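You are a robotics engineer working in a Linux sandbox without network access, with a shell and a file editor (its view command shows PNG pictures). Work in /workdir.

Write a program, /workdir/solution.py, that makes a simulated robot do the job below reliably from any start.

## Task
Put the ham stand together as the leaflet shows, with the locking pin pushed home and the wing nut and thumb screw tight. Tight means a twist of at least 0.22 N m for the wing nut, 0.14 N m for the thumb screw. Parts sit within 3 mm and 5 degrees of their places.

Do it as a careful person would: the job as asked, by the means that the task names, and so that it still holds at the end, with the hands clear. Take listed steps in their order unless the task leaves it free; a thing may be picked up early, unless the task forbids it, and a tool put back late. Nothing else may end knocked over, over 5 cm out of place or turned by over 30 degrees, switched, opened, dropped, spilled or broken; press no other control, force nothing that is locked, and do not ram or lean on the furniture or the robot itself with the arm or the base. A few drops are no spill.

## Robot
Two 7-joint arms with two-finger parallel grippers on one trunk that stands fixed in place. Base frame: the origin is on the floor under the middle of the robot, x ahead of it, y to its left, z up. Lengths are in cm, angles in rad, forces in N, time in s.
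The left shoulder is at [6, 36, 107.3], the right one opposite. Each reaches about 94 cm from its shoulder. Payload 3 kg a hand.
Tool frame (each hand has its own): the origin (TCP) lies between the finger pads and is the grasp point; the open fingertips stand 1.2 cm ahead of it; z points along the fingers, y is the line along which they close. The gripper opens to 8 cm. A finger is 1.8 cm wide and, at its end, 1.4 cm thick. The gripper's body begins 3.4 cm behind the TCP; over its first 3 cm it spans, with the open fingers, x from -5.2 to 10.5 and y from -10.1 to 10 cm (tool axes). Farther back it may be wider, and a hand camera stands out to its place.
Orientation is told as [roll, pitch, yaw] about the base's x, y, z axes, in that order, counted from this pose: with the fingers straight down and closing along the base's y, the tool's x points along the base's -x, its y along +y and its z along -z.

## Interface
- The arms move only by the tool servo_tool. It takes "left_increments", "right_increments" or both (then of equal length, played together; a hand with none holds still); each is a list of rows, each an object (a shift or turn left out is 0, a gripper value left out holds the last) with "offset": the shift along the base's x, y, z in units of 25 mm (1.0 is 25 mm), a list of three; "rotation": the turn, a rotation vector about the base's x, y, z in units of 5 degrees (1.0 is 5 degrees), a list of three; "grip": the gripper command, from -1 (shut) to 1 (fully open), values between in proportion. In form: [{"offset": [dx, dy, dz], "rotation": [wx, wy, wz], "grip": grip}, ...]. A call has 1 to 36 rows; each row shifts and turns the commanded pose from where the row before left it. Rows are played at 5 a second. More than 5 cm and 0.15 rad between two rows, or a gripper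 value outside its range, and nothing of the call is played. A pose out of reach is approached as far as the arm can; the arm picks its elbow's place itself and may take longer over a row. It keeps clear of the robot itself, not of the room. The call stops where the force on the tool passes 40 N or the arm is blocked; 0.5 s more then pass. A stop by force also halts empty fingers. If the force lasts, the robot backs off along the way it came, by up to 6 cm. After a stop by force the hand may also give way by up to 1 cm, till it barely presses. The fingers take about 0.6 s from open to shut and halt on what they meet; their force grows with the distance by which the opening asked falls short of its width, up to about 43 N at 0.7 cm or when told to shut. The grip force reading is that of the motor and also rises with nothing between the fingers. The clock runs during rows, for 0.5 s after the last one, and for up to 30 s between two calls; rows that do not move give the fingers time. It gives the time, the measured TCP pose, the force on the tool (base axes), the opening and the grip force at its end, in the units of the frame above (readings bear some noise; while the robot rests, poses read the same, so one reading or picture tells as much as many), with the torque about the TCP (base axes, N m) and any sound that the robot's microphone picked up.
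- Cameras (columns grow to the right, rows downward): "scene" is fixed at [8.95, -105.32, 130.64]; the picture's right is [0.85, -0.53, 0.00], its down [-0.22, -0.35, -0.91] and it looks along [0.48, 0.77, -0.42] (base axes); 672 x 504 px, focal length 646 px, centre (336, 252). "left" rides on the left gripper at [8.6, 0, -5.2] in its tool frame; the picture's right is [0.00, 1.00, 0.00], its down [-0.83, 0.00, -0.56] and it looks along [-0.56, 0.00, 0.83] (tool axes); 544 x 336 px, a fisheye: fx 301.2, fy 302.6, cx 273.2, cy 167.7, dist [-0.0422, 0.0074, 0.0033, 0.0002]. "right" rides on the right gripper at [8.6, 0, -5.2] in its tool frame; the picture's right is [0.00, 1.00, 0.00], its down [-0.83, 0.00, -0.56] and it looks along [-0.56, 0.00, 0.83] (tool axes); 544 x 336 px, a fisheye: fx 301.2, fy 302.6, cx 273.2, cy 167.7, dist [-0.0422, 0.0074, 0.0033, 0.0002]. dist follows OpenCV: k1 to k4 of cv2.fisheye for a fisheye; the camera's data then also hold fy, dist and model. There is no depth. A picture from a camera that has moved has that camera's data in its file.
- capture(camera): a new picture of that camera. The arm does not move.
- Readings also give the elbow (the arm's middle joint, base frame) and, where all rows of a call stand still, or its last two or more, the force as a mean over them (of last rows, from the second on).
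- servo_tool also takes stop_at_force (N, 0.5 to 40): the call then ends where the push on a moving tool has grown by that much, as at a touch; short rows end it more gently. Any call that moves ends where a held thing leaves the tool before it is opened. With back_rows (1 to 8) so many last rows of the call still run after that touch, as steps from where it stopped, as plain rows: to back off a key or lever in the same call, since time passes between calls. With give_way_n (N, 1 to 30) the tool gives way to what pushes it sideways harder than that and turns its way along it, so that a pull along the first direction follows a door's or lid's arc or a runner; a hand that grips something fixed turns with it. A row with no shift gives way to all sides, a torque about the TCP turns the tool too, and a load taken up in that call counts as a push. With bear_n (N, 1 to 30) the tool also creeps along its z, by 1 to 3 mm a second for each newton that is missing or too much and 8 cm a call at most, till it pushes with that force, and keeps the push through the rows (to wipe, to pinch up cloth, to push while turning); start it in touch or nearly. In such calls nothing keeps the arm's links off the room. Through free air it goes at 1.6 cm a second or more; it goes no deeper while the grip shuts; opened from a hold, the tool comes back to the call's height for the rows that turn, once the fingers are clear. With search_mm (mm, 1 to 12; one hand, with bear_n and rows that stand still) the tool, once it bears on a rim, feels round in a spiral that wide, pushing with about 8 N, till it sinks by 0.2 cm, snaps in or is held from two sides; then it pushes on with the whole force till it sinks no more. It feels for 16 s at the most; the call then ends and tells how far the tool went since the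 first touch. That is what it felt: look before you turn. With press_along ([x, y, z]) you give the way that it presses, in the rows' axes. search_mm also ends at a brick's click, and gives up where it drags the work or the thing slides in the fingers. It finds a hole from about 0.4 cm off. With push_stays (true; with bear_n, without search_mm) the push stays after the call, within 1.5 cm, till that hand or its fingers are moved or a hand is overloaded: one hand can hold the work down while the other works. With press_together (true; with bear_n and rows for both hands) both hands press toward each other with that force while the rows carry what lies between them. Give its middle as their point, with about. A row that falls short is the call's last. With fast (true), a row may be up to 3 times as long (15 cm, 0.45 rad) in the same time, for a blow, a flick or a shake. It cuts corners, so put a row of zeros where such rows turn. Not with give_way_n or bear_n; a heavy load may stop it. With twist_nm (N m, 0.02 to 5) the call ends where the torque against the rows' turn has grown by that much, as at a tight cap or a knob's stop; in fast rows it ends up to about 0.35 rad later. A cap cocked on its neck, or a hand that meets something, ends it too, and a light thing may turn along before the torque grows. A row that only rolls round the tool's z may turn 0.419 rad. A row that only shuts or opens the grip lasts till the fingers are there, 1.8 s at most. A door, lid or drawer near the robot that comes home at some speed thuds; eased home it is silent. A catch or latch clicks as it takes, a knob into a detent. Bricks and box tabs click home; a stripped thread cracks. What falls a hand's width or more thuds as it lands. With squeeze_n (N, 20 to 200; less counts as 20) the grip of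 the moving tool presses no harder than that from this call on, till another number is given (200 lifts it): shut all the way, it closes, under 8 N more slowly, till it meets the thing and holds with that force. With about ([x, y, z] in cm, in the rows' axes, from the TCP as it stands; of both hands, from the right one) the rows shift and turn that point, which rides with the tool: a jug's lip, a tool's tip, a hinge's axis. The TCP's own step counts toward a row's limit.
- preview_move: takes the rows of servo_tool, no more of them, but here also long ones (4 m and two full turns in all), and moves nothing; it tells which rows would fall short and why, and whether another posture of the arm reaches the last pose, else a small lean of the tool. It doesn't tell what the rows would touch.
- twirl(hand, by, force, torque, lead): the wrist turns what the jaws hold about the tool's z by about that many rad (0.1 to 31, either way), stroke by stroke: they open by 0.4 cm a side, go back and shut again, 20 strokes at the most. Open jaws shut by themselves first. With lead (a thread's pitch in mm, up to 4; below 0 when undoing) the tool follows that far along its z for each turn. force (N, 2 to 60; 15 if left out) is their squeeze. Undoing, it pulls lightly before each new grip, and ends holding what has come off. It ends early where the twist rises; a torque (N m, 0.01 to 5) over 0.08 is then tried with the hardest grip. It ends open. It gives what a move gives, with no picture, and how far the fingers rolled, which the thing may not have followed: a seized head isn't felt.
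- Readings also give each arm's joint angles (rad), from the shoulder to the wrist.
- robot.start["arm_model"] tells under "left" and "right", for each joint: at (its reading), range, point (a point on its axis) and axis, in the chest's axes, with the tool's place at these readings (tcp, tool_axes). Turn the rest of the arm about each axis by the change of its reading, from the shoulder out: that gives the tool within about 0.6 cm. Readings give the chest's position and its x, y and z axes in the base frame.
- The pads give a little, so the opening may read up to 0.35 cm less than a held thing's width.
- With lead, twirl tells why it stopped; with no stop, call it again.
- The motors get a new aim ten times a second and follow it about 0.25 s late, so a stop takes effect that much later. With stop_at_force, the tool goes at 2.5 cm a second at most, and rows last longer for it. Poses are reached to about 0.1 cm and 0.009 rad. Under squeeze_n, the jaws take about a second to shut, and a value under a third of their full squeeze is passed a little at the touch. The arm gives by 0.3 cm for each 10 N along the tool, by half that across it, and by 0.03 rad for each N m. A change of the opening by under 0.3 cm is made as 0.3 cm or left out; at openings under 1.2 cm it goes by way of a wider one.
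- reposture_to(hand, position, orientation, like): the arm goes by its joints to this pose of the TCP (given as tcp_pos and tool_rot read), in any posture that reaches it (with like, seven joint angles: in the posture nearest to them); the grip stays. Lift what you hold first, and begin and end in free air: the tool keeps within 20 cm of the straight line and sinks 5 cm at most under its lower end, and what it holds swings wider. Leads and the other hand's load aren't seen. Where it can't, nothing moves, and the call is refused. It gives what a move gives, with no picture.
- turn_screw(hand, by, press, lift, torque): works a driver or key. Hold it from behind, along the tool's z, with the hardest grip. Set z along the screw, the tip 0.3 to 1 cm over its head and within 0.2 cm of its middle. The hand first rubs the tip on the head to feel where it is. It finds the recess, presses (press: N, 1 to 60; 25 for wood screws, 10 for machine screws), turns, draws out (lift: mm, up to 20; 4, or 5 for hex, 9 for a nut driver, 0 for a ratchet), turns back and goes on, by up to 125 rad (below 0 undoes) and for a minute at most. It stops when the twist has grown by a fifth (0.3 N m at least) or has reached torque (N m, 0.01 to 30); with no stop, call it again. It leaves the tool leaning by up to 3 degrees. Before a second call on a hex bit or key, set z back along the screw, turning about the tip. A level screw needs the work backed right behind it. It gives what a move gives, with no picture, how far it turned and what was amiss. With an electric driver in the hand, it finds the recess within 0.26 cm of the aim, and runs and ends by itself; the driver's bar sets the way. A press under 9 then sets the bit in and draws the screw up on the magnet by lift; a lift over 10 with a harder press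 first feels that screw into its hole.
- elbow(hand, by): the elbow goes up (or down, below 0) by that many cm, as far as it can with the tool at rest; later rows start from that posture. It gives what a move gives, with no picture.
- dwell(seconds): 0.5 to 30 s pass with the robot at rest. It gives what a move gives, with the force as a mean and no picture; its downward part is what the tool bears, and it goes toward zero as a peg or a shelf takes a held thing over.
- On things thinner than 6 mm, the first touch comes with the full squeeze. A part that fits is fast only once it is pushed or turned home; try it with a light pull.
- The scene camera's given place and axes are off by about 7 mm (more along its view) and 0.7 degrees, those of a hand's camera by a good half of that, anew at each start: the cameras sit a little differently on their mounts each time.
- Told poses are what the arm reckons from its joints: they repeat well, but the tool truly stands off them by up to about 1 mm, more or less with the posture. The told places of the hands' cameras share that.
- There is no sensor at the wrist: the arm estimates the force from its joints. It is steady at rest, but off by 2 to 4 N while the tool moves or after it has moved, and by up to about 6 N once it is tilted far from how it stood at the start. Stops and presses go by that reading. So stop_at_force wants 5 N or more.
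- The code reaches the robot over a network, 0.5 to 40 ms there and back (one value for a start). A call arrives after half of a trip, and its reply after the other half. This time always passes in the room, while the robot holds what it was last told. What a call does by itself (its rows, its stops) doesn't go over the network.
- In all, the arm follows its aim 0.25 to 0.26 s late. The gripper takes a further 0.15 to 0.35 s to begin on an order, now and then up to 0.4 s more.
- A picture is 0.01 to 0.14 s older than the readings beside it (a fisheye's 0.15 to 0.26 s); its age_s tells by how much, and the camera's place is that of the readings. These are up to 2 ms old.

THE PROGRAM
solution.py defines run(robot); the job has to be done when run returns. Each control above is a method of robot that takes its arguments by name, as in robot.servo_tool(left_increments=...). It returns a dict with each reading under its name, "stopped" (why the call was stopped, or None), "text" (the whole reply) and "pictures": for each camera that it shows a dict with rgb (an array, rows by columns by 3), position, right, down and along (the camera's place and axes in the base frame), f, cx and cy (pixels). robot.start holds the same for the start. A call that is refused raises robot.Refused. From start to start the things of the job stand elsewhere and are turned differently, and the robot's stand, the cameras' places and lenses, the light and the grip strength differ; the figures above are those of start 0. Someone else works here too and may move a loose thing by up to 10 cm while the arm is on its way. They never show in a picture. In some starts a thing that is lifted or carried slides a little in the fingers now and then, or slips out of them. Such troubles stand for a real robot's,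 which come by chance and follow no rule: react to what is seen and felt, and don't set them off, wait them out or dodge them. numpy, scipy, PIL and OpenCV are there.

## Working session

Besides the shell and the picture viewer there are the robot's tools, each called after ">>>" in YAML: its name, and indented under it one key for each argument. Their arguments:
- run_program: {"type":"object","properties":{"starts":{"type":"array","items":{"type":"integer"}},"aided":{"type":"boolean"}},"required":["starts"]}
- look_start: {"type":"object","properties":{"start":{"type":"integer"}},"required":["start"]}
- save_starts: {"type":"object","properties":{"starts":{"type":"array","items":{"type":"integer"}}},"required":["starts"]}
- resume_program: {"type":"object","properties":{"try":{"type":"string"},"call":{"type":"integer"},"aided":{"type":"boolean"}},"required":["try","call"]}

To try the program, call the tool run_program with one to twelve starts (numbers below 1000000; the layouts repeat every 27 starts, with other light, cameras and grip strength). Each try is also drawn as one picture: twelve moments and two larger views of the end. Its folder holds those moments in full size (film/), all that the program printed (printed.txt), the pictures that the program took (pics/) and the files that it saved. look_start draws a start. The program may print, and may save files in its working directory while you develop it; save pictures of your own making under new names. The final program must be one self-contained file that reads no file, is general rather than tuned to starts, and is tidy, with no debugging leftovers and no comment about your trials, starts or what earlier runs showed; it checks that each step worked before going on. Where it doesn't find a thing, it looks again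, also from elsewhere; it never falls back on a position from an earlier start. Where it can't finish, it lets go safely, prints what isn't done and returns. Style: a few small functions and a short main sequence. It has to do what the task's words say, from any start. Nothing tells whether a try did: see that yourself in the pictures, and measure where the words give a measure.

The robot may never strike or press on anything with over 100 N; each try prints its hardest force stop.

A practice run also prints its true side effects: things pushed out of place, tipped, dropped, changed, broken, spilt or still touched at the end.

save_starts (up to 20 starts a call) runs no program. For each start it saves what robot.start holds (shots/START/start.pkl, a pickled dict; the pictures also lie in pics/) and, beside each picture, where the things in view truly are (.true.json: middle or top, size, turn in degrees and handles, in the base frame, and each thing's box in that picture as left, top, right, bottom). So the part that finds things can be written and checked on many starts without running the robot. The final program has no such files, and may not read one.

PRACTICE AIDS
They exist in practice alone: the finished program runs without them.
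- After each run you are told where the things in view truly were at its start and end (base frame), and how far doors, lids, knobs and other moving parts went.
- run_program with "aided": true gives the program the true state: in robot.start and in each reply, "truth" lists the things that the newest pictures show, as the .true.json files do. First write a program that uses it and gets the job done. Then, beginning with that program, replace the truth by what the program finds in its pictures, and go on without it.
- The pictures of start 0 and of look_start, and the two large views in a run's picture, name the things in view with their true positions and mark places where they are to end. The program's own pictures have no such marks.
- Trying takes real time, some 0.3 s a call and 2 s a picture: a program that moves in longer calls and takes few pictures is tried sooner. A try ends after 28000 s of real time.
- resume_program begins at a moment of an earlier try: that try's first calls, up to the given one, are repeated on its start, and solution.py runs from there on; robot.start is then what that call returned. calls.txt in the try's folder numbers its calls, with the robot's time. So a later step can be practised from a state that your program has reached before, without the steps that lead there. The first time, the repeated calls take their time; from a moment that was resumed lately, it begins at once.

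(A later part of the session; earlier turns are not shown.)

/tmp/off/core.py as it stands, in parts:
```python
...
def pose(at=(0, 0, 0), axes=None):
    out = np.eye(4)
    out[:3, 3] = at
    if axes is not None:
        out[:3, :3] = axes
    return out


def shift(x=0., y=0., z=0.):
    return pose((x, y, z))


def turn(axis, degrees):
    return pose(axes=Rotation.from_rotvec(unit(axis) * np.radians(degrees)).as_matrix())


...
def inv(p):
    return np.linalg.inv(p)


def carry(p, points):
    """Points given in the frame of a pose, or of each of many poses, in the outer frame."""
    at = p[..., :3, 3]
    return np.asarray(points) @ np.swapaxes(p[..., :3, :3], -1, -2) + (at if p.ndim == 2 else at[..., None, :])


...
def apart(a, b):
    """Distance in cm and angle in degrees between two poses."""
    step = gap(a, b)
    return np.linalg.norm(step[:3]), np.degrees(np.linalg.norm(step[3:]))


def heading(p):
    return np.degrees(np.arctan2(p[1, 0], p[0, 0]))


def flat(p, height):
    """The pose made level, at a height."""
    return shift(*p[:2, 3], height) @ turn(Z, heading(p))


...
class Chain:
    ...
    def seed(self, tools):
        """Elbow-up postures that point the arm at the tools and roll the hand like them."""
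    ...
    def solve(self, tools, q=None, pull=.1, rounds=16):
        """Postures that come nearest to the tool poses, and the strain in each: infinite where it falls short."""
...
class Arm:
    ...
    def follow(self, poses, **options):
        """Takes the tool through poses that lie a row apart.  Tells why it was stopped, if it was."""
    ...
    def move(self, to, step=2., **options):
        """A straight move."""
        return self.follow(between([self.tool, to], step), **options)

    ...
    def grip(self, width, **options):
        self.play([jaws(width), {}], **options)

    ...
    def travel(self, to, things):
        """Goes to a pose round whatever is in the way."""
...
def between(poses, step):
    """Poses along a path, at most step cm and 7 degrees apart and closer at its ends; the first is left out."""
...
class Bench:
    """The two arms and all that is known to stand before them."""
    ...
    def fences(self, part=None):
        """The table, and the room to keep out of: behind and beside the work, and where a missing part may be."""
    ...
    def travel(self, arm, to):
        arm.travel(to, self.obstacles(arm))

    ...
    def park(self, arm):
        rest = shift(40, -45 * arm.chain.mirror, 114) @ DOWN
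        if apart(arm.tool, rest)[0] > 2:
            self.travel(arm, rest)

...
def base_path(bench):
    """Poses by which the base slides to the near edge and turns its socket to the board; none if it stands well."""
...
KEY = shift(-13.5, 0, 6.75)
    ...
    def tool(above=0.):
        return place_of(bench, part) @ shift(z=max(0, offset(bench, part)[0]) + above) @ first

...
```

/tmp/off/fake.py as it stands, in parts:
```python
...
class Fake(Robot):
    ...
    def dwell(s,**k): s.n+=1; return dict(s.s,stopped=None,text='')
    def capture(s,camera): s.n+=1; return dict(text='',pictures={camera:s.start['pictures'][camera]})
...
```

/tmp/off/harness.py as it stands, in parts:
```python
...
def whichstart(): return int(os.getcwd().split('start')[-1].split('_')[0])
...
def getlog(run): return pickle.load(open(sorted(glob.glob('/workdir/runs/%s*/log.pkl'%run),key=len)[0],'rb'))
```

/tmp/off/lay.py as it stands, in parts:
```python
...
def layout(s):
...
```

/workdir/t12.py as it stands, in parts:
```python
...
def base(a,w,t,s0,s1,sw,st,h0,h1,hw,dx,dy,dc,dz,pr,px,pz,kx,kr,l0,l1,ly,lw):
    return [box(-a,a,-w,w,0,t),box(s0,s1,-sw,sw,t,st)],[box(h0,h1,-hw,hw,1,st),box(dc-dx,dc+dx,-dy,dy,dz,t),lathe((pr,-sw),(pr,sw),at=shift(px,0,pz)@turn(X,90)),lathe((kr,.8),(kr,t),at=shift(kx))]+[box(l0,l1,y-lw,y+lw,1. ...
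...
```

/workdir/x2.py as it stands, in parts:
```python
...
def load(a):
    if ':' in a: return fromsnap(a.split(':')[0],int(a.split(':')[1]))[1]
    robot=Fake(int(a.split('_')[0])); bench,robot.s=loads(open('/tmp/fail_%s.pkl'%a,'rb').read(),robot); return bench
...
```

```bash
cd /workdir; cat smoke.py fake.py t15.py; cat tv.py v1.py
```

```text
"offline smoke test of solution.py through the dv wrapper: smoke.py START"
import sys,os; sys.path.insert(0,'/workdir')
s=int(sys.argv[1]); os.makedirs('/tmp/w_start%d'%s,exist_ok=True); os.chdir('/tmp/w_start%d'%s)
from fake import *
import warnings; warnings.simplefilter('ignore')
core.rough_fit=lambda*a:0
_s=core.seize
def seize(b,arm,p,g): arm.robot.r.want=g.width; _s(b,arm,p,g)
core.seize=seize
_f=Fake.servo_tool
def servo(s,**k):
    if k.get('bear_n') and 'bench' in CUR:
        for a in CUR['bench'].arms:
            if a.held and a.side+'_increments' in k and a.held.name in('pin','wing nut','thumb screw'):
                d=offset(CUR['bench'],a.held)[0]-dict(p=0,w=.9,t=2.1)[a.held.name[0]]
                for _ in range(4): _f(s,**{a.side+'_increments':[dict(offset=list(np.array(k['press_along'])*d/10))]})
    return _f(s,**k)
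Fake.servo_tool=servo
import dv
core.take_stock=lambda b,*a:b.things or seed(b,s%27)
exec(open('/workdir/solution.py').read()); run(Fake(s%27))
"dev only: kinematic stand-in for the robot; no pictures"
from harness import *
import harness
class Fake(Robot):
    class Refused(Exception): pass
    def __init__(s,k):
        s.start=pickle.load(open(f'/workdir/shots/{k}/start.pkl','rb')); s.s={a:b for a,b in s.start.items() if a not in('pictures','arm_model')}; s.n=0; s.truth={}; s.rows=0; s.last=s.s
        s.ch={h:Chain(s.start,h) for h in('left','right')}; s.want=0; s.worst=(9,None)
        for h,c in s.ch.items(): c.low,c.high=np.transpose(s.start['arm_model'][h]['range'])+[[.03],[-.03]]; c.low[3]=.5
    def dwell(s,**k): s.n+=1; return dict(s.s,stopped=None,text='')
    def capture(s,camera): s.n+=1; return dict(text='',pictures={camera:s.start['pictures'][camera]})
    def servo_tool(s,about=None,**k):
        s.n+=1
        for h,c in s.ch.items():
            rows=k.get(h+'_increments'); 
            if not rows: continue
            assert len(rows)<=36
            T=read_pose(s.s,h); q=np.array(s.s[h+'_joint angles']); s.rows+=len(rows)
            for r in rows:
                st=np.r_[np.array(r.get('offset',(0,0,0)))*2.5,np.radians(r.get('rotation',(0,0,0)))*5]
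                assert np.linalg.norm(st[:3])<5 and np.linalg.norm(st[3:])<.42
                T=nudge(T,st); q=c.solve(T[None],q,pull=0,rounds=3)[0][0]
                if 'grip' in r: s.s[h+'_grip_width']=max((r['grip']+1)*4,s.want-.08 if r['grip']<=-1 else 0)
            T=c.forward(q[None])[0][0]; s.s[h+'_tcp_pos']=list(T[:3,3]); s.s[h+'_tool_rot']=list(Rotation.from_matrix((T@turn(Y,180))[:3,:3]).as_euler('xyz')); s.s[h+'_joint angles']=list(q)
        return dict(s.s,stopped=None,text='')
core.fit=lambda loose,*a,**k:np.ones(len(loose))*.5
def fromsnap(run,n):
    k=int(glob.glob('/workdir/runs/%s*'%run)[0].split('start')[-1]); robot=Fake(k%27); bench=unsnap(robot,run,n)
    for a in bench.arms:
        h=a.side; robot.s.update({h+'_tcp_pos':list(a.tool[:3,3]),h+'_tool_rot':list(Rotation.from_matrix((a.tool@turn(Y,180))[:3,:3]).as_euler('xyz')),h+'_joint angles':list(a.joints),h+'_grip_width':a.width})
    return robot,bench
Fake.twirl=lambda s,**k:dict(s.s,stopped=None,text='')
"offline: the whole job on the kinematic stand-in.  t15.py all|fir,sec LAYOUTS ; env FAR, NOISE"
from fake import *
import contextlib,warnings; warnings.simplefilter('ignore')
core.rough_fit=lambda*a:0
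core.FAR=float(os.environ.get('FAR',core.FAR)); NOISE=int(os.environ.get('NOISE',1))
def wrap(name,pre=None,post=None):
    f=getattr(core,name)
    def g(*a,**k):
        if pre: pre(*a,**k)
        r=f(*a,**k)
        return post and post(r,*a,**k) or r
    setattr(core,name,g)
def say(t): CUR['txt']+=t
tilt=lambda arm:np.degrees(np.arccos(-arm.tool[2,2].clip(-1,1)))
wrap('seize',lambda bench,arm,part,grasp:setattr(arm.robot,'want',grasp.width))
wrap('pick',lambda bench,leg,part:say(leg.arm.side[0]+('[%s]'%part.name[:3] if part.name!=CUR['name'] else '')),lambda r,bench,leg,part:say('%.0f%s'%(tilt(leg.arm),'(%.0f)'%leg.cost if leg.cost>7 else '')))
wrap('slide_base',lambda *a:say(' SLIDE'))
wrap('turning_room',None,lambda r,*a:say('T%s%d'%(r[0].side[0],r[2])))
def started(r,bench,arm,screw): arm.move(shift(z=2.1-offset(bench,screw)[0])@arm.tool); return True
wrap('start_thread',None,started)
Fake.twirl=lambda s,**k:dict(s.s,stopped=None,text='twist')
def bear(arm,way,n,**k):
    if arm.held and arm.held.shape is NUT: arm.move(shift(z=-.7)@arm.tool)
    if arm.held and arm.held.shape is PIN: arm.move(shift(*way*offset(CUR['bench'],arm.held)[0])@arm.tool)
Arm.bear=bear
Arm.twist=lambda arm,n:1. if n==2 else 0
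_roll=Arm.roll
def roll(arm,deg,*a,**k):
    _roll(arm,min(deg,10) if CUR["strokes"]>2 else deg,*a,**k); b=CUR['bench']; p=b.things[CUR['name']]; CUR['strokes']+=deg>0
    if CUR['strokes']>2: p.pose=place_of(b,p); return 'torque'
Arm.roll=roll
for s in map(int,sys.argv[2:]):
    robot=Fake(s); bench=Bench(robot); t0=time.time(); CUR.update(txt='',s=s,bench=bench); seed(bench,s); bench.fences()
    rng=np.random.default_rng(s+100*NOISE)
    if NOISE:
        for t in bench.things.values(): t.nudge(rng.normal(size=6)*((.05,.05,.03,.005,.005,.01) if t.name in LEAFLET else (.05,.05,.02,0,0,.002)))
    for n in ['base']+list(LEAFLET):
        CUR.update(name=n,strokes=0)
        for attempt in range(2):
          try:
            if n=='base': base_path(bench) and core.slide_base(bench,base_path(bench))
            elif n[:3] in sys.argv[1] or sys.argv[1]=='all': say(' '+n[:3]+':'); install(bench,n)
            break
          except Trouble as e:
            say('FAIL(%s@%s)'%(str(e)[:40],'/'.join(f.name for f in traceback.extract_tb(sys.exc_info()[2])[2:] if f.name not in 'g')))
            open('/tmp/fail_%d_%s.pkl'%(s,n[:3]),'wb').write(dumps((bench,robot.s))); let_go(bench)
            if 'no way to grasp' in str(e): break
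        if n!='base' and n not in bench.done: bench.things[n].pose=place_of(bench,bench.things[n]); bench.done.append(n)
    for a in bench.arms: bench.park(a)
    print(s,'%.0fs'%(time.time()-t0),CUR['txt'],flush=True); LOG.clear()
"tv.py RUN from to [all]: compact trace"
import sys,glob,re
f=glob.glob('/workdir/runs/%s/trace.txt'%sys.argv[1])[0]; a,b=int(sys.argv[2]),int(sys.argv[3])
for l in open(f):
    m=re.match(r'\s*(\d+)\s+(\d+)\s+(\d+) (.*)',l)
    if not m or not a<=int(m[1])<=b or 'snap' in l or 'stocked' in l: continue
    t=re.sub(r'stops so far: \d+, the hardest at \d+ N( \| )?','',m[4].strip()).strip()
    if t.endswith(('servo_tool]','dwell]')) or t.startswith(('held','lowered','stock','cal')) and len(sys.argv)<5 or re.search(r'hand\): force;',t): continue
    if t.startswith('fit@') and len(sys.argv)<5:
        sc=float(re.search(r' (\d\.\d\d) d',t)[1]); e=[abs(float(x)) for x in re.findall(r'-?\d+\.\d*',t.split(' e')[-1])] if ' e[' in t else []
        if sc>.33 and max(e+[0])<.25 or 'scrut' in t: continue
    if t.startswith('cal'): t=t.split(']')[0]
    t=re.sub(r'\s+',' ',t).replace('[ ','[').replace(' ]',']').replace('-0. ','0 ').replace('0. ','0 ').replace('-0.]','0]').replace('0.]','0]').replace('servo_tool','').replace('fit@','').replace('stopped in row','stop@').replace('the commanded pose is now the measured one','')
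    print(m[1],t[:190])
from harness import *
L=getlog(sys.argv[1]); ims=[]; size=int(sys.argv[3]) if len(sys.argv)>3 else 530
for i in eval(sys.argv[2]):
    l=L[i]; v=Offline(l); T=things_of(l); f=[T[k] for k in l.get('fits',{}) if k in T]
    crop=[t for t in f if t.name not in('base','board','upright')] if len(sys.argv)>4 else None
    ims.append(picture(v,f,T.values(),size,crop or None,pad=int(sys.argv[4]) if len(sys.argv)>4 else 0,label='%d n%d %s %s'%(i%len(L),l['n'],l['side'],l['tag'])))
tile(ims); print(len(L))
```

View /workdir/runs/031_start2/film.png

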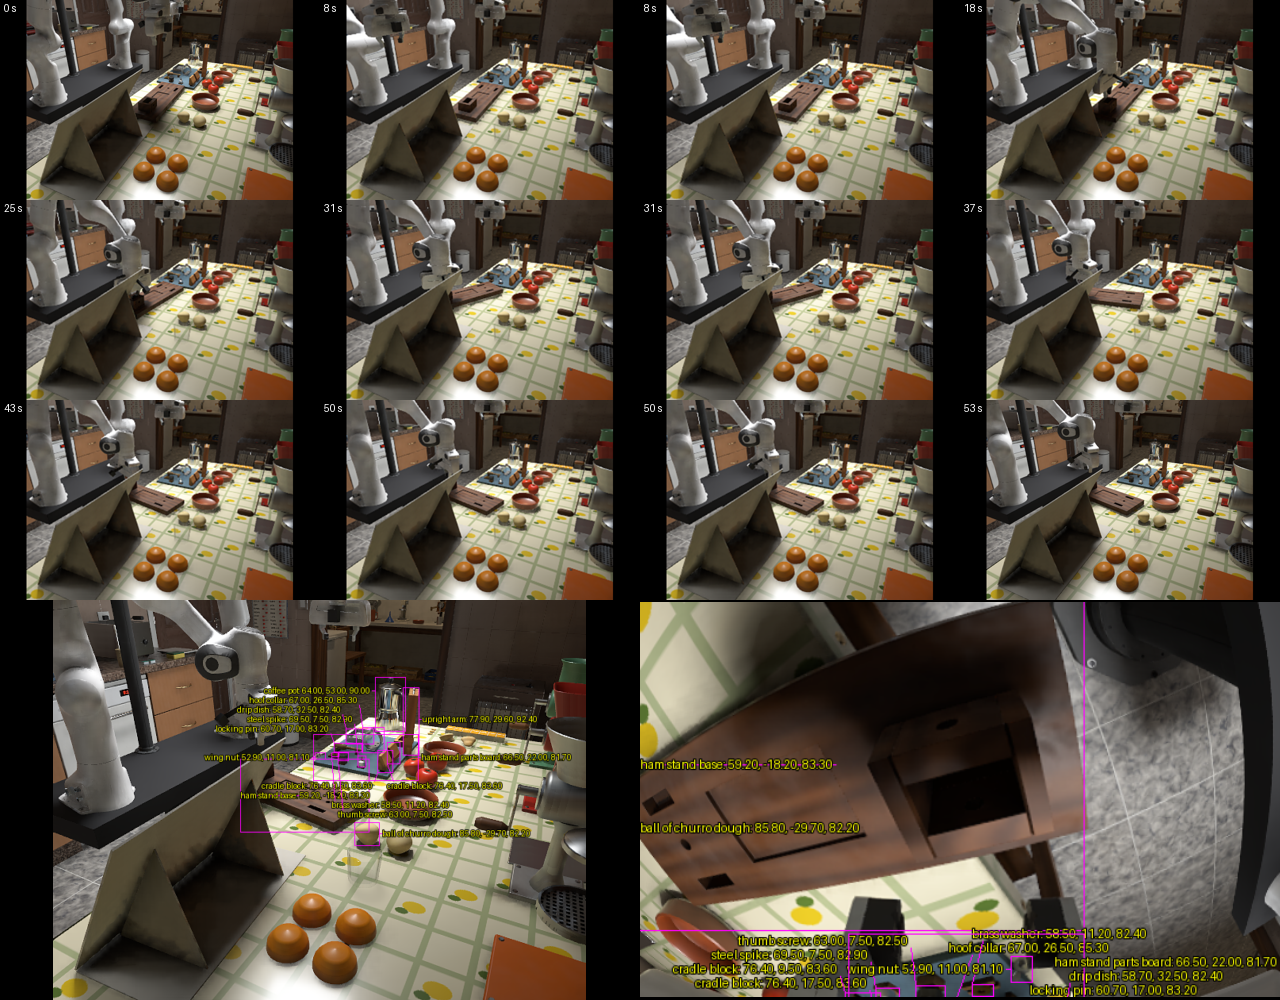

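```bash
cd /workdir; cat > v3.py <<'E'
from harness import *
L=getlog('031_start2')
for l in L:
    for t in l['truth']:
        if 'base' in t['name']: print(l['n'],{k:v for k,v in t.items() if k not in('box','name')})
E
OMP_NUM_THREADS=1 python v3.py
```

```text
6 {'centre': [67.2, -17.8, 83.5], 'size': [40.0, 15.0, 7.0], 'yaw': 92.0, 'tilt': 0, 'foot_top_z': [80.0, 87.0]}
11 {'centre': [62.8, -17.8, 83.5], 'size': [40.0, 15.0, 7.0], 'yaw': 79.0, 'tilt': 0, 'foot_top_z': [80.0, 87.0]}
14 {'centre': [58.7, -16.9, 83.5], 'size': [40.0, 15.0, 7.0], 'yaw': 59.0, 'tilt': 2, 'foot_top_z': [79.5, 87.5]}
17 {'centre': [58.6, -16.7, 83.4], 'size': [40.0, 15.0, 7.0], 'yaw': 37.0, 'tilt': 1, 'foot_top_z': [79.7, 87.0]}
20 {'centre': [59.4, -18.4, 83.3], 'size': [40.0, 15.0, 7.0], 'yaw': 12.0, 'tilt': 1, 'foot_top_z': [79.6, 87.1]}
23 {'centre': [59.2, -18.3, 83.3], 'size': [40.0, 15.0, 7.0], 'yaw': -4.0, 'tilt': 1, 'foot_top_z': [79.6, 87.0]}
26 {'centre': [59.3, -18.3, 83.3], 'size': [40.0, 15.0, 7.0], 'yaw': -12.0, 'tilt': 1, 'foot_top_z': [79.6, 87.1]}
```

```bash
cd /workdir; OMP_NUM_THREADS=1 python v1.py 031_start2 "[1,3,5,6]" 790; ls runs | tr '\n' ' '
```

```text
7
002_start1 004_start0 005_start0 006_start0 007_start0 008_start10 009_start10 010_start10 011_start10 012_start10 013_start10 014_start10 015_start37 016_start37 017_start37 018_start37 019_start37 020_start37 021_start37 022_start37 023_start37 024_start37 025_start37 026_start37 027_start1 027_start14 027_start17 027_start18 027_start2 027_start21 027_start24 027_start26 027_start3 027_start6 027_start8 027_start9 028_start0 028_start1 028_start10 028_start2 029_start0 029_start1 029_start10 029_start2 030_start0 030_start1 030_start10 030_start2 031_start0 031_start1 031_start10 031_start2 
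```

View /tmp/a.png

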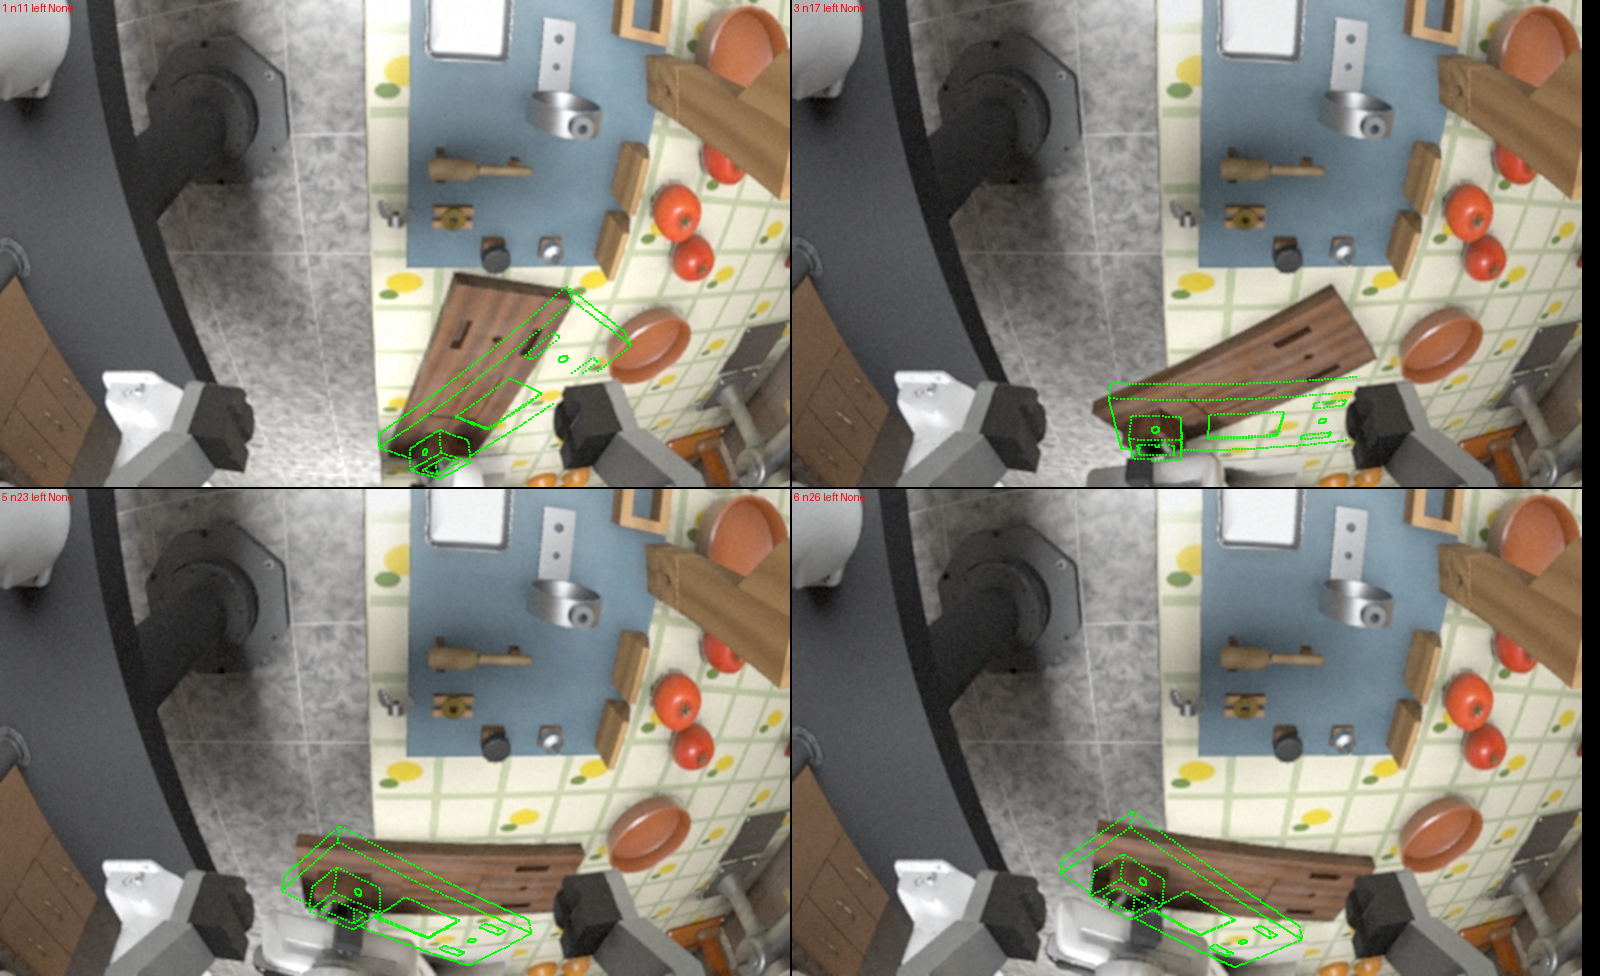

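```bash
cd /workdir; cp solution.py /tmp/sol_031.py; cat > solution.py <<'E'
import sys; sys.path.insert(0,'/workdir')
from dv import *
@go
def run(robot):
    s=whichstart(); b=Bench(robot); seed(b,s); b.fences(); path=base_path(b)
    base,(watcher,arm)=b.things['base'],b.arms
    lift={2:.8,29:1.2,56:0,83:.8}[s]
    if s==56: core.NEAR=-6; path=base_path(b)
    if s==83: core.NEAR=-6; path=base_path(b)
    hold=key=min((KEY@turn(Z,yaw)@DOWN for yaw in(90,-90)),key=lambda key:arm.chain.solve(path@key)[1].max())
    b.park(arm); b.travel(watcher,b.first[0]@shift(-2,-14,34)@DOWN); arm.grip(2)
    b.travel(arm,shift(z=4)@base.pose@key); arm.move(base.pose@key,step=.3,stop_at_force=8)
    for k,piece in enumerate(np.array_split(np.array(path[1:]+path[-1:]*8),len(path)//8+2)):
        up=shift(z=lift*(k>0))
        stopped=arm.follow(between([arm.tool,*up@piece@hold],.7))
        r=robot.dwell(seconds=.5); F,M=r['right_contact_force'],r['right_wrist_torque']
        t=[t for t in robot.capture(camera='left')['truth'] if 'base' in t['name']][0]
        base.pose=shift(*t['centre'][:2],80)@turn(Z,t['yaw'])
        if np.linalg.norm((base.pose@KEY-arm.tool)[:2,3])>8: base.pose=base.pose@turn(Z,180)
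        hold=flat(inv(base.pose)@arm.tool@DOWN,KEY[2,3])@DOWN
        print(k,t['centre'],t['yaw'],t['tilt'],t['foot_top_z'],np.round(F),np.round(M,1),'lag %.0f'%apart(hold,key)[1],hold[:2,3].round(1),'z%.1f'%arm.tool[2,3],'STOP' if stopped else '')
        if stopped: break
    arm.move(base.pose@key,step=.3); arm.move(shift(z=4)@arm.tool,step=.7)
E
cat > /tmp/sm.py <<'E'
import ast; ast.parse(open('/workdir/solution.py').read())
E
python /tmp/sm.py; OMP_NUM_THREADS=1 python smoke.py 2 | tail -5
```

```text
         ~^^^^^^^
  File "<string>", line 17, in run
KeyError: 'truth'

8 clock 0 real 1
```

>>> run_program:
  starts: [2,29,56,83]
  aided: true

```text
start 2: the program ran to its end; ended at 47 s after 28 calls; force stops 1, the hardest at 40 N; side effects: none; picture: runs/032_start2/film.png
truly, at the start (base frame, cm): ham stand base middle [67.2, -17.8, 83.5], turned 92.0 degrees; upright arm middle [77.9, 29.6, 92.4], turned 104.0 degrees; locking pin middle [60.7, 17.0, 83.2], turned -90.0 degrees; cradle block middle [76.4, 17.5, 83.6], turned -90.0 degrees; cradle block middle [76.4, 9.5, 83.6], turned -90.0 degrees; steel spike middle [69.5, 7.5, 82.9], turned -90.0 degrees; drip dish middle [58.7, 32.5, 82.4], turned -90.0 degrees; hoof collar middle [67.0, 26.5, 85.3], turned -90.0 degrees; brass washer middle [58.5, 11.2, 82.4], turned -90.0 degrees; wing nut middle [52.9, 11.0, 81.1], turned -179.0 degrees; thumb screw middle [63.0, 7.5, 82.5], turned -90.0 degrees; coffee pot middle [64.0, 53.0, 90.0], turned -40.0 degrees; ball of churro dough middle [85.8, -29.7, 82.2], turned 180.0 degrees; ham stand parts board middle [66.5, 22.0, 81.7], turned -90.0 degrees; small clay dish middle [90.0, -10.0, 81.8], turned 180.0 degrees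; ball of churro dough middle [93.0, -29.8, 82.3], turned -180.0 degrees
truly, at the end (base frame, cm): ham stand base middle [59.0, -17.6, 83.3], turned -32.0 degrees; upright arm middle [77.9, 29.6, 92.4], turned 104.0 degrees; locking pin middle [60.7, 17.0, 83.2], turned -90.0 degrees; cradle block middle [76.4, 17.5, 83.6], turned -90.0 degrees; cradle block middle [76.4, 9.5, 83.6], turned -90.0 degrees; steel spike middle [69.5, 7.5, 82.9], turned -90.0 degrees; drip dish middle [58.7, 32.5, 82.4], turned -90.0 degrees; hoof collar middle [67.0, 26.5, 85.3], turned -90.0 degrees; brass washer middle [58.5, 11.2, 82.4], turned -90.0 degrees; wing nut middle [52.9, 11.0, 81.1], turned -179.0 degrees; thumb screw middle [63.0, 7.5, 82.5], turned -90.0 degrees; ham stand parts board middle [66.5, 22.0, 81.7], turned -90.0 degrees; coffee pot middle [64.0, 53.0, 90.0], turned -40.0 degrees; small clay dish middle [90.0, -10.0, 81.8], turned 180.0 degrees; ball of churro dough middle [85.8, -29.7, 82.2], turned 180.0 degrees; ripe tomato middle [84.7, 13.0, 82.4], turned -150.0 degrees
0 [62.8, -17.8, 83.5] 78.0 0 [80.0, 87.0] [ 8. -3.  4.] [0.  0.5 0.1] lag 6 [-13.5   0.3] z87.0 
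1 [58.2, -16.9, 83.5] 59.0 2 [79.5, 87.6] [ 3. -6.  1.] [0.4 0.4 0.2] lag 12 [-13.5   0.2] z87.4 
2 [57.9, -16.6, 83.3] 38.0 1 [79.6, 87.1] [ 1. -3. -3.] [0.2 0.3 0.5] lag 17 [-13.5  -0. ] z87.5 
3 [59.0, -18.2, 83.3] 11.0 1 [79.6, 87.1] [ 0. -1.  2.] [0.3 0.1 0.6] lag 16 [-13.6  -0.1] z87.7 
4 [59.0, -18.0, 83.3] -5.0 1 [79.6, 87.1] [-1. -2.  6.] [ 0.1 -0.1  0.6] lag 17 [-13.6  -0.1] z87.6 
5 [58.8, -18.0, 83.3] -23.0 1 [79.5, 87.1] [-0. -5.  4.] [0.5 0.  0.2] lag 17 [-13.6  -0.1] z87.5 
6 [59.0, -17.6, 83.3] -32.0 1 [79.5, 87.1] [ 1. -3. -1.] [ 0.3  0.3 -0.1] lag 17 [-13.5  -0. ] z87.4 STOP
28 clock 48 real 48

start 29: the program ran to its end; ended at 68 s after 40 calls; force stops 0; side effects: none; picture: runs/032_start29/film.png
truly, at the start (base frame, cm): ham stand base middle [67.2, -17.8, 83.5], turned 92.0 degrees; upright arm middle [77.9, 29.6, 92.4], turned 104.0 degrees; locking pin middle [60.7, 17.0, 83.2], turned -90.0 degrees; cradle block middle [76.4, 17.5, 83.6], turned -90.0 degrees; cradle block middle [76.4, 9.5, 83.6], turned -90.0 degrees; steel spike middle [69.5, 7.5, 82.9], turned -90.0 degrees; drip dish middle [58.7, 32.5, 82.4], turned -90.0 degrees; hoof collar middle [67.0, 26.5, 85.3], turned -90.0 degrees; brass washer middle [58.5, 11.2, 82.4], turned -90.0 degrees; wing nut middle [52.9, 11.0, 81.1], turned -179.0 degrees; thumb screw middle [63.0, 7.5, 82.5], turned -90.0 degrees; ball of churro dough middle [85.8, -29.7, 82.2], turned 180.0 degrees; small clay dish middle [90.0, -10.0, 81.8], turned 180.0 degrees; ham stand parts board middle [66.5, 22.0, 81.7], turned -90.0 degrees; coffee pot middle [64.0, 53.0, 90.0], turned -40.0 degrees; ball of churro dough middle [93.0, -29.8, 82.3], turned -180.0 degrees
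truly, at the end (base frame, cm): ham stand base middle [57.7, -16.7, 83.3], turned 39.0 degrees; upright arm middle [77.9, 29.6, 92.4], turned 104.0 degrees; locking pin middle [60.7, 17.0, 83.2], turned -90.0 degrees; cradle block middle [76.4, 17.5, 83.6], turned -90.0 degrees; cradle block middle [76.4, 9.5, 83.6], turned -90.0 degrees; steel spike middle [69.5, 7.5, 82.9], turned -90.0 degrees; drip dish middle [58.7, 32.5, 82.4], turned -90.0 degrees; hoof collar middle [67.0, 26.5, 85.3], turned -90.0 degrees; brass washer middle [58.5, 11.2, 82.4], turned -90.0 degrees; wing nut middle [52.9, 11.0, 81.1], turned -179.0 degrees; thumb screw middle [63.0, 7.5, 82.5], turned -90.0 degrees; small clay dish middle [90.0, -10.0, 81.8], turned 180.0 degrees; ball of churro dough middle [85.8, -29.7, 82.2], turned 180.0 degrees; ripe tomato middle [90.2, 6.1, 82.5], turned 180.0 degrees; ripe tomato middle [84.7, 13.0, 82.4], turned -150.0 degrees; ball of churro dough middle [93.0, -29.8, 82.3], turned -180.0 degrees
0 [62.7, -17.8, 83.5] 78.0 0 [80.0, 87.0] [ 8. -3.  2.] [-0.1  0.3  0. ] lag 6 [-13.5   0.3] z87.0 
1 [58.2, -16.7, 83.5] 60.0 2 [79.5, 87.6] [ 4. -4.  2.] [ 0.1  0.1 -0.1] lag 13 [-13.6   0.2] z87.8 
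2 [57.7, -16.8, 83.3] 39.0 1 [79.5, 87.2] [-1. -3.  2.] [ 0.2 -0.  -0.1] lag 21 [-13.4   0.2] z87.9 
3 [57.7, -16.7, 83.3] 39.0 1 [79.5, 87.2] [-2. -4.  2.] [ 0.  -0.3 -0.2] lag 48 [-11.7   4.5] z87.9 
4 [57.7, -16.7, 83.3] 39.0 1 [79.5, 87.2] [-1. -1. -0.] [ 0.1 -0.1 -0.1] lag 88 [ 5.1 -9.7] z87.8 
5 [57.7, -16.7, 83.3] 39.0 1 [79.5, 87.2] [ 2. -0.  0.] [ 0.   0.1 -0.2] lag 153 [ 5.8 10.9] z87.9 
6 [57.7, -16.7, 83.3] 39.0 1 [79.5, 87.2] [-1. -2. -1.] [ 0.1  0.  -0.2] lag 42 [-11.8   2.4] z87.9 
7 [57.7, -16.7, 83.3] 39.0 1 [79.5, 87.2] [-1. -1. -1.] [-0. -0.  0.] lag 42 [-11.7   2.4] z87.9 
8 [57.7, -16.7, 83.3] 39.0 1 [79.5, 87.2] [-1. -1. -1.] [-0. -0.  0.] lag 42 [-11.7   2.4] z87.9 
9 [57.7, -16.7, 83.3] 39.0 1 [79.5, 87.2] [-1. -1. -1.] [-0. -0.  0.] lag 42 [-11.7   2.4] z87.9 
10 [57.7, -16.7, 83.3] 39.0 1 [79.5, 87.2] [-1. -1. -1.] [-0. -0.  0.] lag 42 [-11.7   2.4] z87.9 
40 clock 68 real 61

start 56: the program ran to its end; ended at 46 s after 28 calls; force stops 1, the hardest at 40 N; side effects: none; picture: runs/032_start56/film.png
truly, at the start (base frame, cm): ham stand base middle [67.2, -17.8, 83.5], turned 92.0 degrees; upright arm middle [77.9, 29.6, 92.4], turned 104.0 degrees; locking pin middle [60.7, 17.0, 83.2], turned -90.0 degrees; cradle block middle [76.4, 17.5, 83.6], turned -90.0 degrees; cradle block middle [76.4, 9.5, 83.6], turned -90.0 degrees; steel spike middle [69.5, 7.5, 82.9], turned -90.0 degrees; drip dish middle [58.7, 32.5, 82.4], turned -90.0 degrees; hoof collar middle [67.0, 26.5, 85.3], turned -90.0 degrees; brass washer middle [58.5, 11.2, 82.4], turned -90.0 degrees; wing nut middle [52.9, 11.0, 81.1], turned -179.0 degrees; thumb screw middle [63.0, 7.5, 82.5], turned -90.0 degrees; coffee pot middle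 [64.0, 53.0, 90.0], turned -40.0 degrees; ham stand parts board middle [66.5, 22.0, 81.7], turned -90.0 degrees
truly, at the end (base frame, cm): ham stand base middle [59.9, -17.9, 83.3], turned -36.0 degrees; upright arm middle [77.9, 29.6, 92.4], turned 104.0 degrees; locking pin middle [60.7, 17.1, 83.2], turned -90.0 degrees; cradle block middle [76.4, 17.5, 83.6], turned -90.0 degrees; cradle block middle [76.4, 9.5, 83.6], turned -90.0 degrees; steel spike middle [69.5, 7.5, 82.9], turned -90.0 degrees; drip dish middle [58.7, 32.5, 82.4], turned -90.0 degrees; hoof collar middle [67.0, 26.6, 85.3], turned -90.0 degrees; brass washer middle [58.5, 11.3, 82.4], turned -90.0 degrees; wing nut middle [52.8, 11.1, 81.0], turned -178.0 degrees; thumb screw middle [63.0, 7.5, 82.5], turned -90.0 degrees; ham stand parts board middle [66.5, 22.0, 81.7], turned -90.0 degrees; coffee pot middle [64.0, 53.0, 90.0], turned -40.0 degrees; small clay dish middle [90.0, -10.0, 81.8], turned 180.0 degrees; ball of churro dough middle [85.8, -29.7, 82.2], turned 180.0 degrees; ripe tomato middle [84.7, 13.0, 82.4], turned -150.0 degrees
0 [63.1, -17.7, 83.5] 79.0 0 [80.0, 87.0] [ 7. -4.  2.] [-0.2  0.   0.1] lag 7 [-13.4   0.2] z86.9 
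1 [59.1, -16.6, 83.5] 62.0 2 [79.6, 87.4] [ 1. -4.  2.] [0.2 0.1 0.3] lag 16 [-13.5   0.2] z86.5 
2 [60.2, -17.5, 83.4] 33.0 1 [79.7, 87.0] [-1. -0. -7.] [0.1 0.  0.1] lag 16 [-13.6   0. ] z86.5 
3 [60.6, -18.0, 83.3] 12.0 1 [79.6, 87.1] [ 1.  2. -1.] [-0.   0.   0.1] lag 16 [-13.5   0. ] z87.0 
4 [60.5, -17.7, 83.3] -4.0 1 [79.6, 87.0] [-1.  1.  3.] [ 0.3 -0.2  0.8] lag 17 [-13.5   0. ] z86.8 
5 [60.6, -18.0, 83.3] -22.0 1 [79.6, 87.1] [-0.  1.  0.] [ 0.2 -0.1  1. ] lag 18 [-13.5   0.1] z86.8 
6 [59.9, -17.9, 83.4] -36.0 1 [79.7, 87.0] [-5. -3.  2.] [0.2 0.  0.2] lag 16 [-13.5   0.1] z86.9 STOP
28 clock 46 real 48

start 83: the program ran to its end; ended at 31 s after 13 calls; force stops 1, the hardest at 40 N; side effects: none; picture: runs/032_start83/film.png
truly, at the start (base frame, cm): ham stand base middle [67.2, -17.8, 83.5], turned 92.0 degrees; upright arm middle [77.9, 29.6, 92.4], turned 104.0 degrees; locking pin middle [60.7, 17.0, 83.2], turned -90.0 degrees; cradle block middle [76.4, 17.5, 83.6], turned -90.0 degrees; cradle block middle [76.4, 9.5, 83.6], turned -90.0 degrees; steel spike middle [69.5, 7.5, 82.9], turned -90.0 degrees; drip dish middle [58.7, 32.5, 82.4], turned -90.0 degrees; hoof collar middle [67.0, 26.5, 85.3], turned -90.0 degrees; brass washer middle [58.5, 11.2, 82.4], turned -90.0 degrees; wing nut middle [52.9, 11.0, 81.1], turned -179.0 degrees; thumb screw middle [63.0, 7.5, 82.5], turned -90.0 degrees; coffee pot middle [64.0, 53.0, 90.0], turned -40.0 degrees; ham stand parts board middle [66.5, 22.0, 81.7], turned -90.0 degrees; ball of churro dough middle [85.8, -29.7, 82.2], turned 180.0 degrees; small clay dish middle [90.0, -10.0, 81.8], turned 180.0 degrees; ball of churro dough middle [93.0, -29.8,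 82.3], turned -180.0 degrees
truly, at the end (base frame, cm): ham stand base middle [60.5, -17.0, 83.5], turned 69.0 degrees; upright arm middle [77.9, 29.6, 92.4], turned 104.0 degrees; locking pin middle [60.7, 17.0, 83.2], turned -90.0 degrees; cradle block middle [76.4, 17.5, 83.6], turned -90.0 degrees; cradle block middle [76.4, 9.5, 83.6], turned -90.0 degrees; steel spike middle [69.5, 7.5, 82.9], turned -90.0 degrees; drip dish middle [58.7, 32.5, 82.4], turned -90.0 degrees; hoof collar middle [67.0, 26.5, 85.3], turned -90.0 degrees; brass washer middle [58.5, 11.2, 82.4], turned -90.0 degrees; wing nut middle [52.9, 11.0, 81.1], turned -179.0 degrees; thumb screw middle [63.0, 7.5, 82.5], turned -90.0 degrees; ball of churro dough middle [85.8, -29.7, 82.2], turned 180.0 degrees; leaflet middle [67.6, -62.8, 93.3], turned -86.0 degrees; ham stand parts board middle [66.5, 22.0, 81.7], turned -90.0 degrees; juice glass middle [90.0, -43.0, 83.3], turned 180.0 degrees; ball of churro dough middle [93.0, -29.8, 82.3], turned -180.0 degrees
0 [63.1, -17.7, 83.5] 80.0 0 [80.0, 87.0] [ 4. -3.  3.] [ 0.  -0.2  0. ] lag 8 [-13.5   0.5] z87.0 
1 [60.5, -17.0, 83.5] 69.0 0 [80.0, 87.0] [-2. -1.  0.] [ 0.1  0.1 -0. ] lag 15 [-13.5  -0.1] z87.5 STOP
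13 clock 31 real 27
```

```bash
cd /workdir; cat lay.py | head -50; cat > v3.py <<'E'
from harness import *
import json
for s in range(27):
    T=layout(s); B,b=T['board'].pose,T['base'].pose; l=inv(B)@b
    lf=[t for f in glob.glob('shots/%d/pics/*.true.json'%s)+glob.glob('shots/%d/pics/*.true.json'%(s+27)) for t in (lambda j:j if isinstance(j,list) else j['things'])(json.load(open(f))) if 'leaflet' in t['name']]
    e=''
    if lf: c=carry(inv(B),lf[0]['centre']); e='leaflet end %.1f y %.1f yaw %.0f'%(c[0]-21,c[1],lf[0]['yaw'])
    print(s,B[:2,3].round(1),'base',l[:2,3].round(1),'%.0f'%heading(l),'socket',(b@KEY)[:2,3].round(1),e)
E
OMP_NUM_THREADS=1 python v3.py
```

```text
"true layouts from saved shots (dev only)"
import json,glob,pickle
from core import *
NAMES={'ham stand base':'base','upright arm':'upright','locking pin':'pin','steel spike':'spike','drip dish':'dish','hoof collar':'collar','brass washer':'washer','wing nut':'wing nut','thumb screw':'thumb screw','ham stand parts board':'board','cradle block':'block'}
SH={'base':BASE,'board':BOARD,'block':BLOCK,**{n:k[0] for n,k in LEAFLET.items()}}
def truepose(t):
    n=NAMES[t['name']]; sh=SH[n]; R=turn(Z,t['yaw'])@turn(X,t.get('tilt',0))
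    if n=='pin': R=turn(Z,t['yaw'])@turn(X,90)
    return shift(*t['centre'])@R@shift(*-sh.middle)
def truths(s):
    T={}
    for k in (s,s+27,s-27):
      for f in glob.glob(f'/workdir/shots/{k}/pics/*.true.json'):
        for t in json.load(open(f))['things']:
            if t['name'] in NAMES: T.setdefault((t['name'],round(t['centre'][1]/4) if 'block' in t['name'] else 0),t)
    return list(T.values())
def layout(s):
    out={}
    for t in sorted(truths(s),key=lambda t:t['centre'][1]):
        n=NAMES[t['name']]; m=n if n!='block' else ('first block' if 'first block' not in out else 'second block')
        out[m]=Thing(m,SH[n],truepose(t))
    for (k,n),p in pickle.load(open('/workdir/leaning.pkl','rb')).items():
        if k==s: out[n].pose=p
    return out
0 [66.5 27. ] base [40.6 -2.6] 4 socket [63.  -0.1] 
1 [66.5  7. ] base [40.8  3.3] -2 socket [ 70.3 -20.3] 
2 [66.5 22. ] base [39.8  0.7] -178 socket [ 67.7 -31.3] 
3 [71.5 12. ] base [39.6  1.3] 0 socket [ 72.8 -14.1] 
4 [66.5 27. ] base [39.5 -6.5] -179 socket [ 60.2 -26. ] 
5 [71.5 17. ] base [42.3 -2.4] 1 socket [ 68.9 -11.8] 
6 [71.5 17. ] base [40.   0.3] -4 socket [72.7 -9.5] 
7 [71.5  7. ] base [41.4 -1.1] -8 socket [ 72.3 -21. ] 
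8 [66.5 22. ] base [41.3  5.3] -1 socket [72.  -5.8] 
9 [71.5 12. ] base [39.8 -1. ] -4 socket [ 71.4 -14.3] 
10 [71.5 27. ] base [42.   1.3] -1 socket [73.  -1.5] 
11 [71.5 17. ] base [41.1 -1.6] -7 socket [ 71.5 -10.7] 
12 [76.5 22. ] base [42.3 -1.8] 1 socket [74.5 -6.8] 
13 [66.5 27. ] base [40.1 -1.2] -6 socket [66.7  0.3] 
14 [71.5 12. ] base [41.8 -6.1] 8 socket [ 63.5 -16.4] 
15 [71.5 12. ] base [40.9 -0.2] 4 socket [ 70.4 -15.4] 
16 [71.5 17. ] base [39.9  0.8] 0 socket [72.3 -9.4] 
17 [71.5 27. ] base [41.  -2.5] -2 socket [69.5 -0.5] 
18 [66.5 12. ] base [40.7 -3.6] -7 socket [ 64.5 -15.3] 
19 [76.5 22. ] base [40.6  0.1] -2 socket [77.1 -5.1] 
20 [66.5  7. ] base [40.5 -2.9] 9 socket [ 61.5 -20.2] 
21 [71.5 27. ] base [40.1 -0.5] -1 socket [71.2  0.4] 
22 [66.5 27. ] base [40.3  2.1] -166 socket [ 71.9 -26.4] 
23 [76.5 22. ] base [40.5 -3. ] -4 socket [74.4 -5. ] 
24 [66.5 17. ] base [41.6 -4.8] -6 socket [ 63.1 -11.2] 
25 [66.5 12. ] base [40.9  5.5] 180 socket [ 72.  -42.4] 
26 [71.5  7. ] base [41.4  2.8] 7 socket [ 72.7 -21. ] 
```

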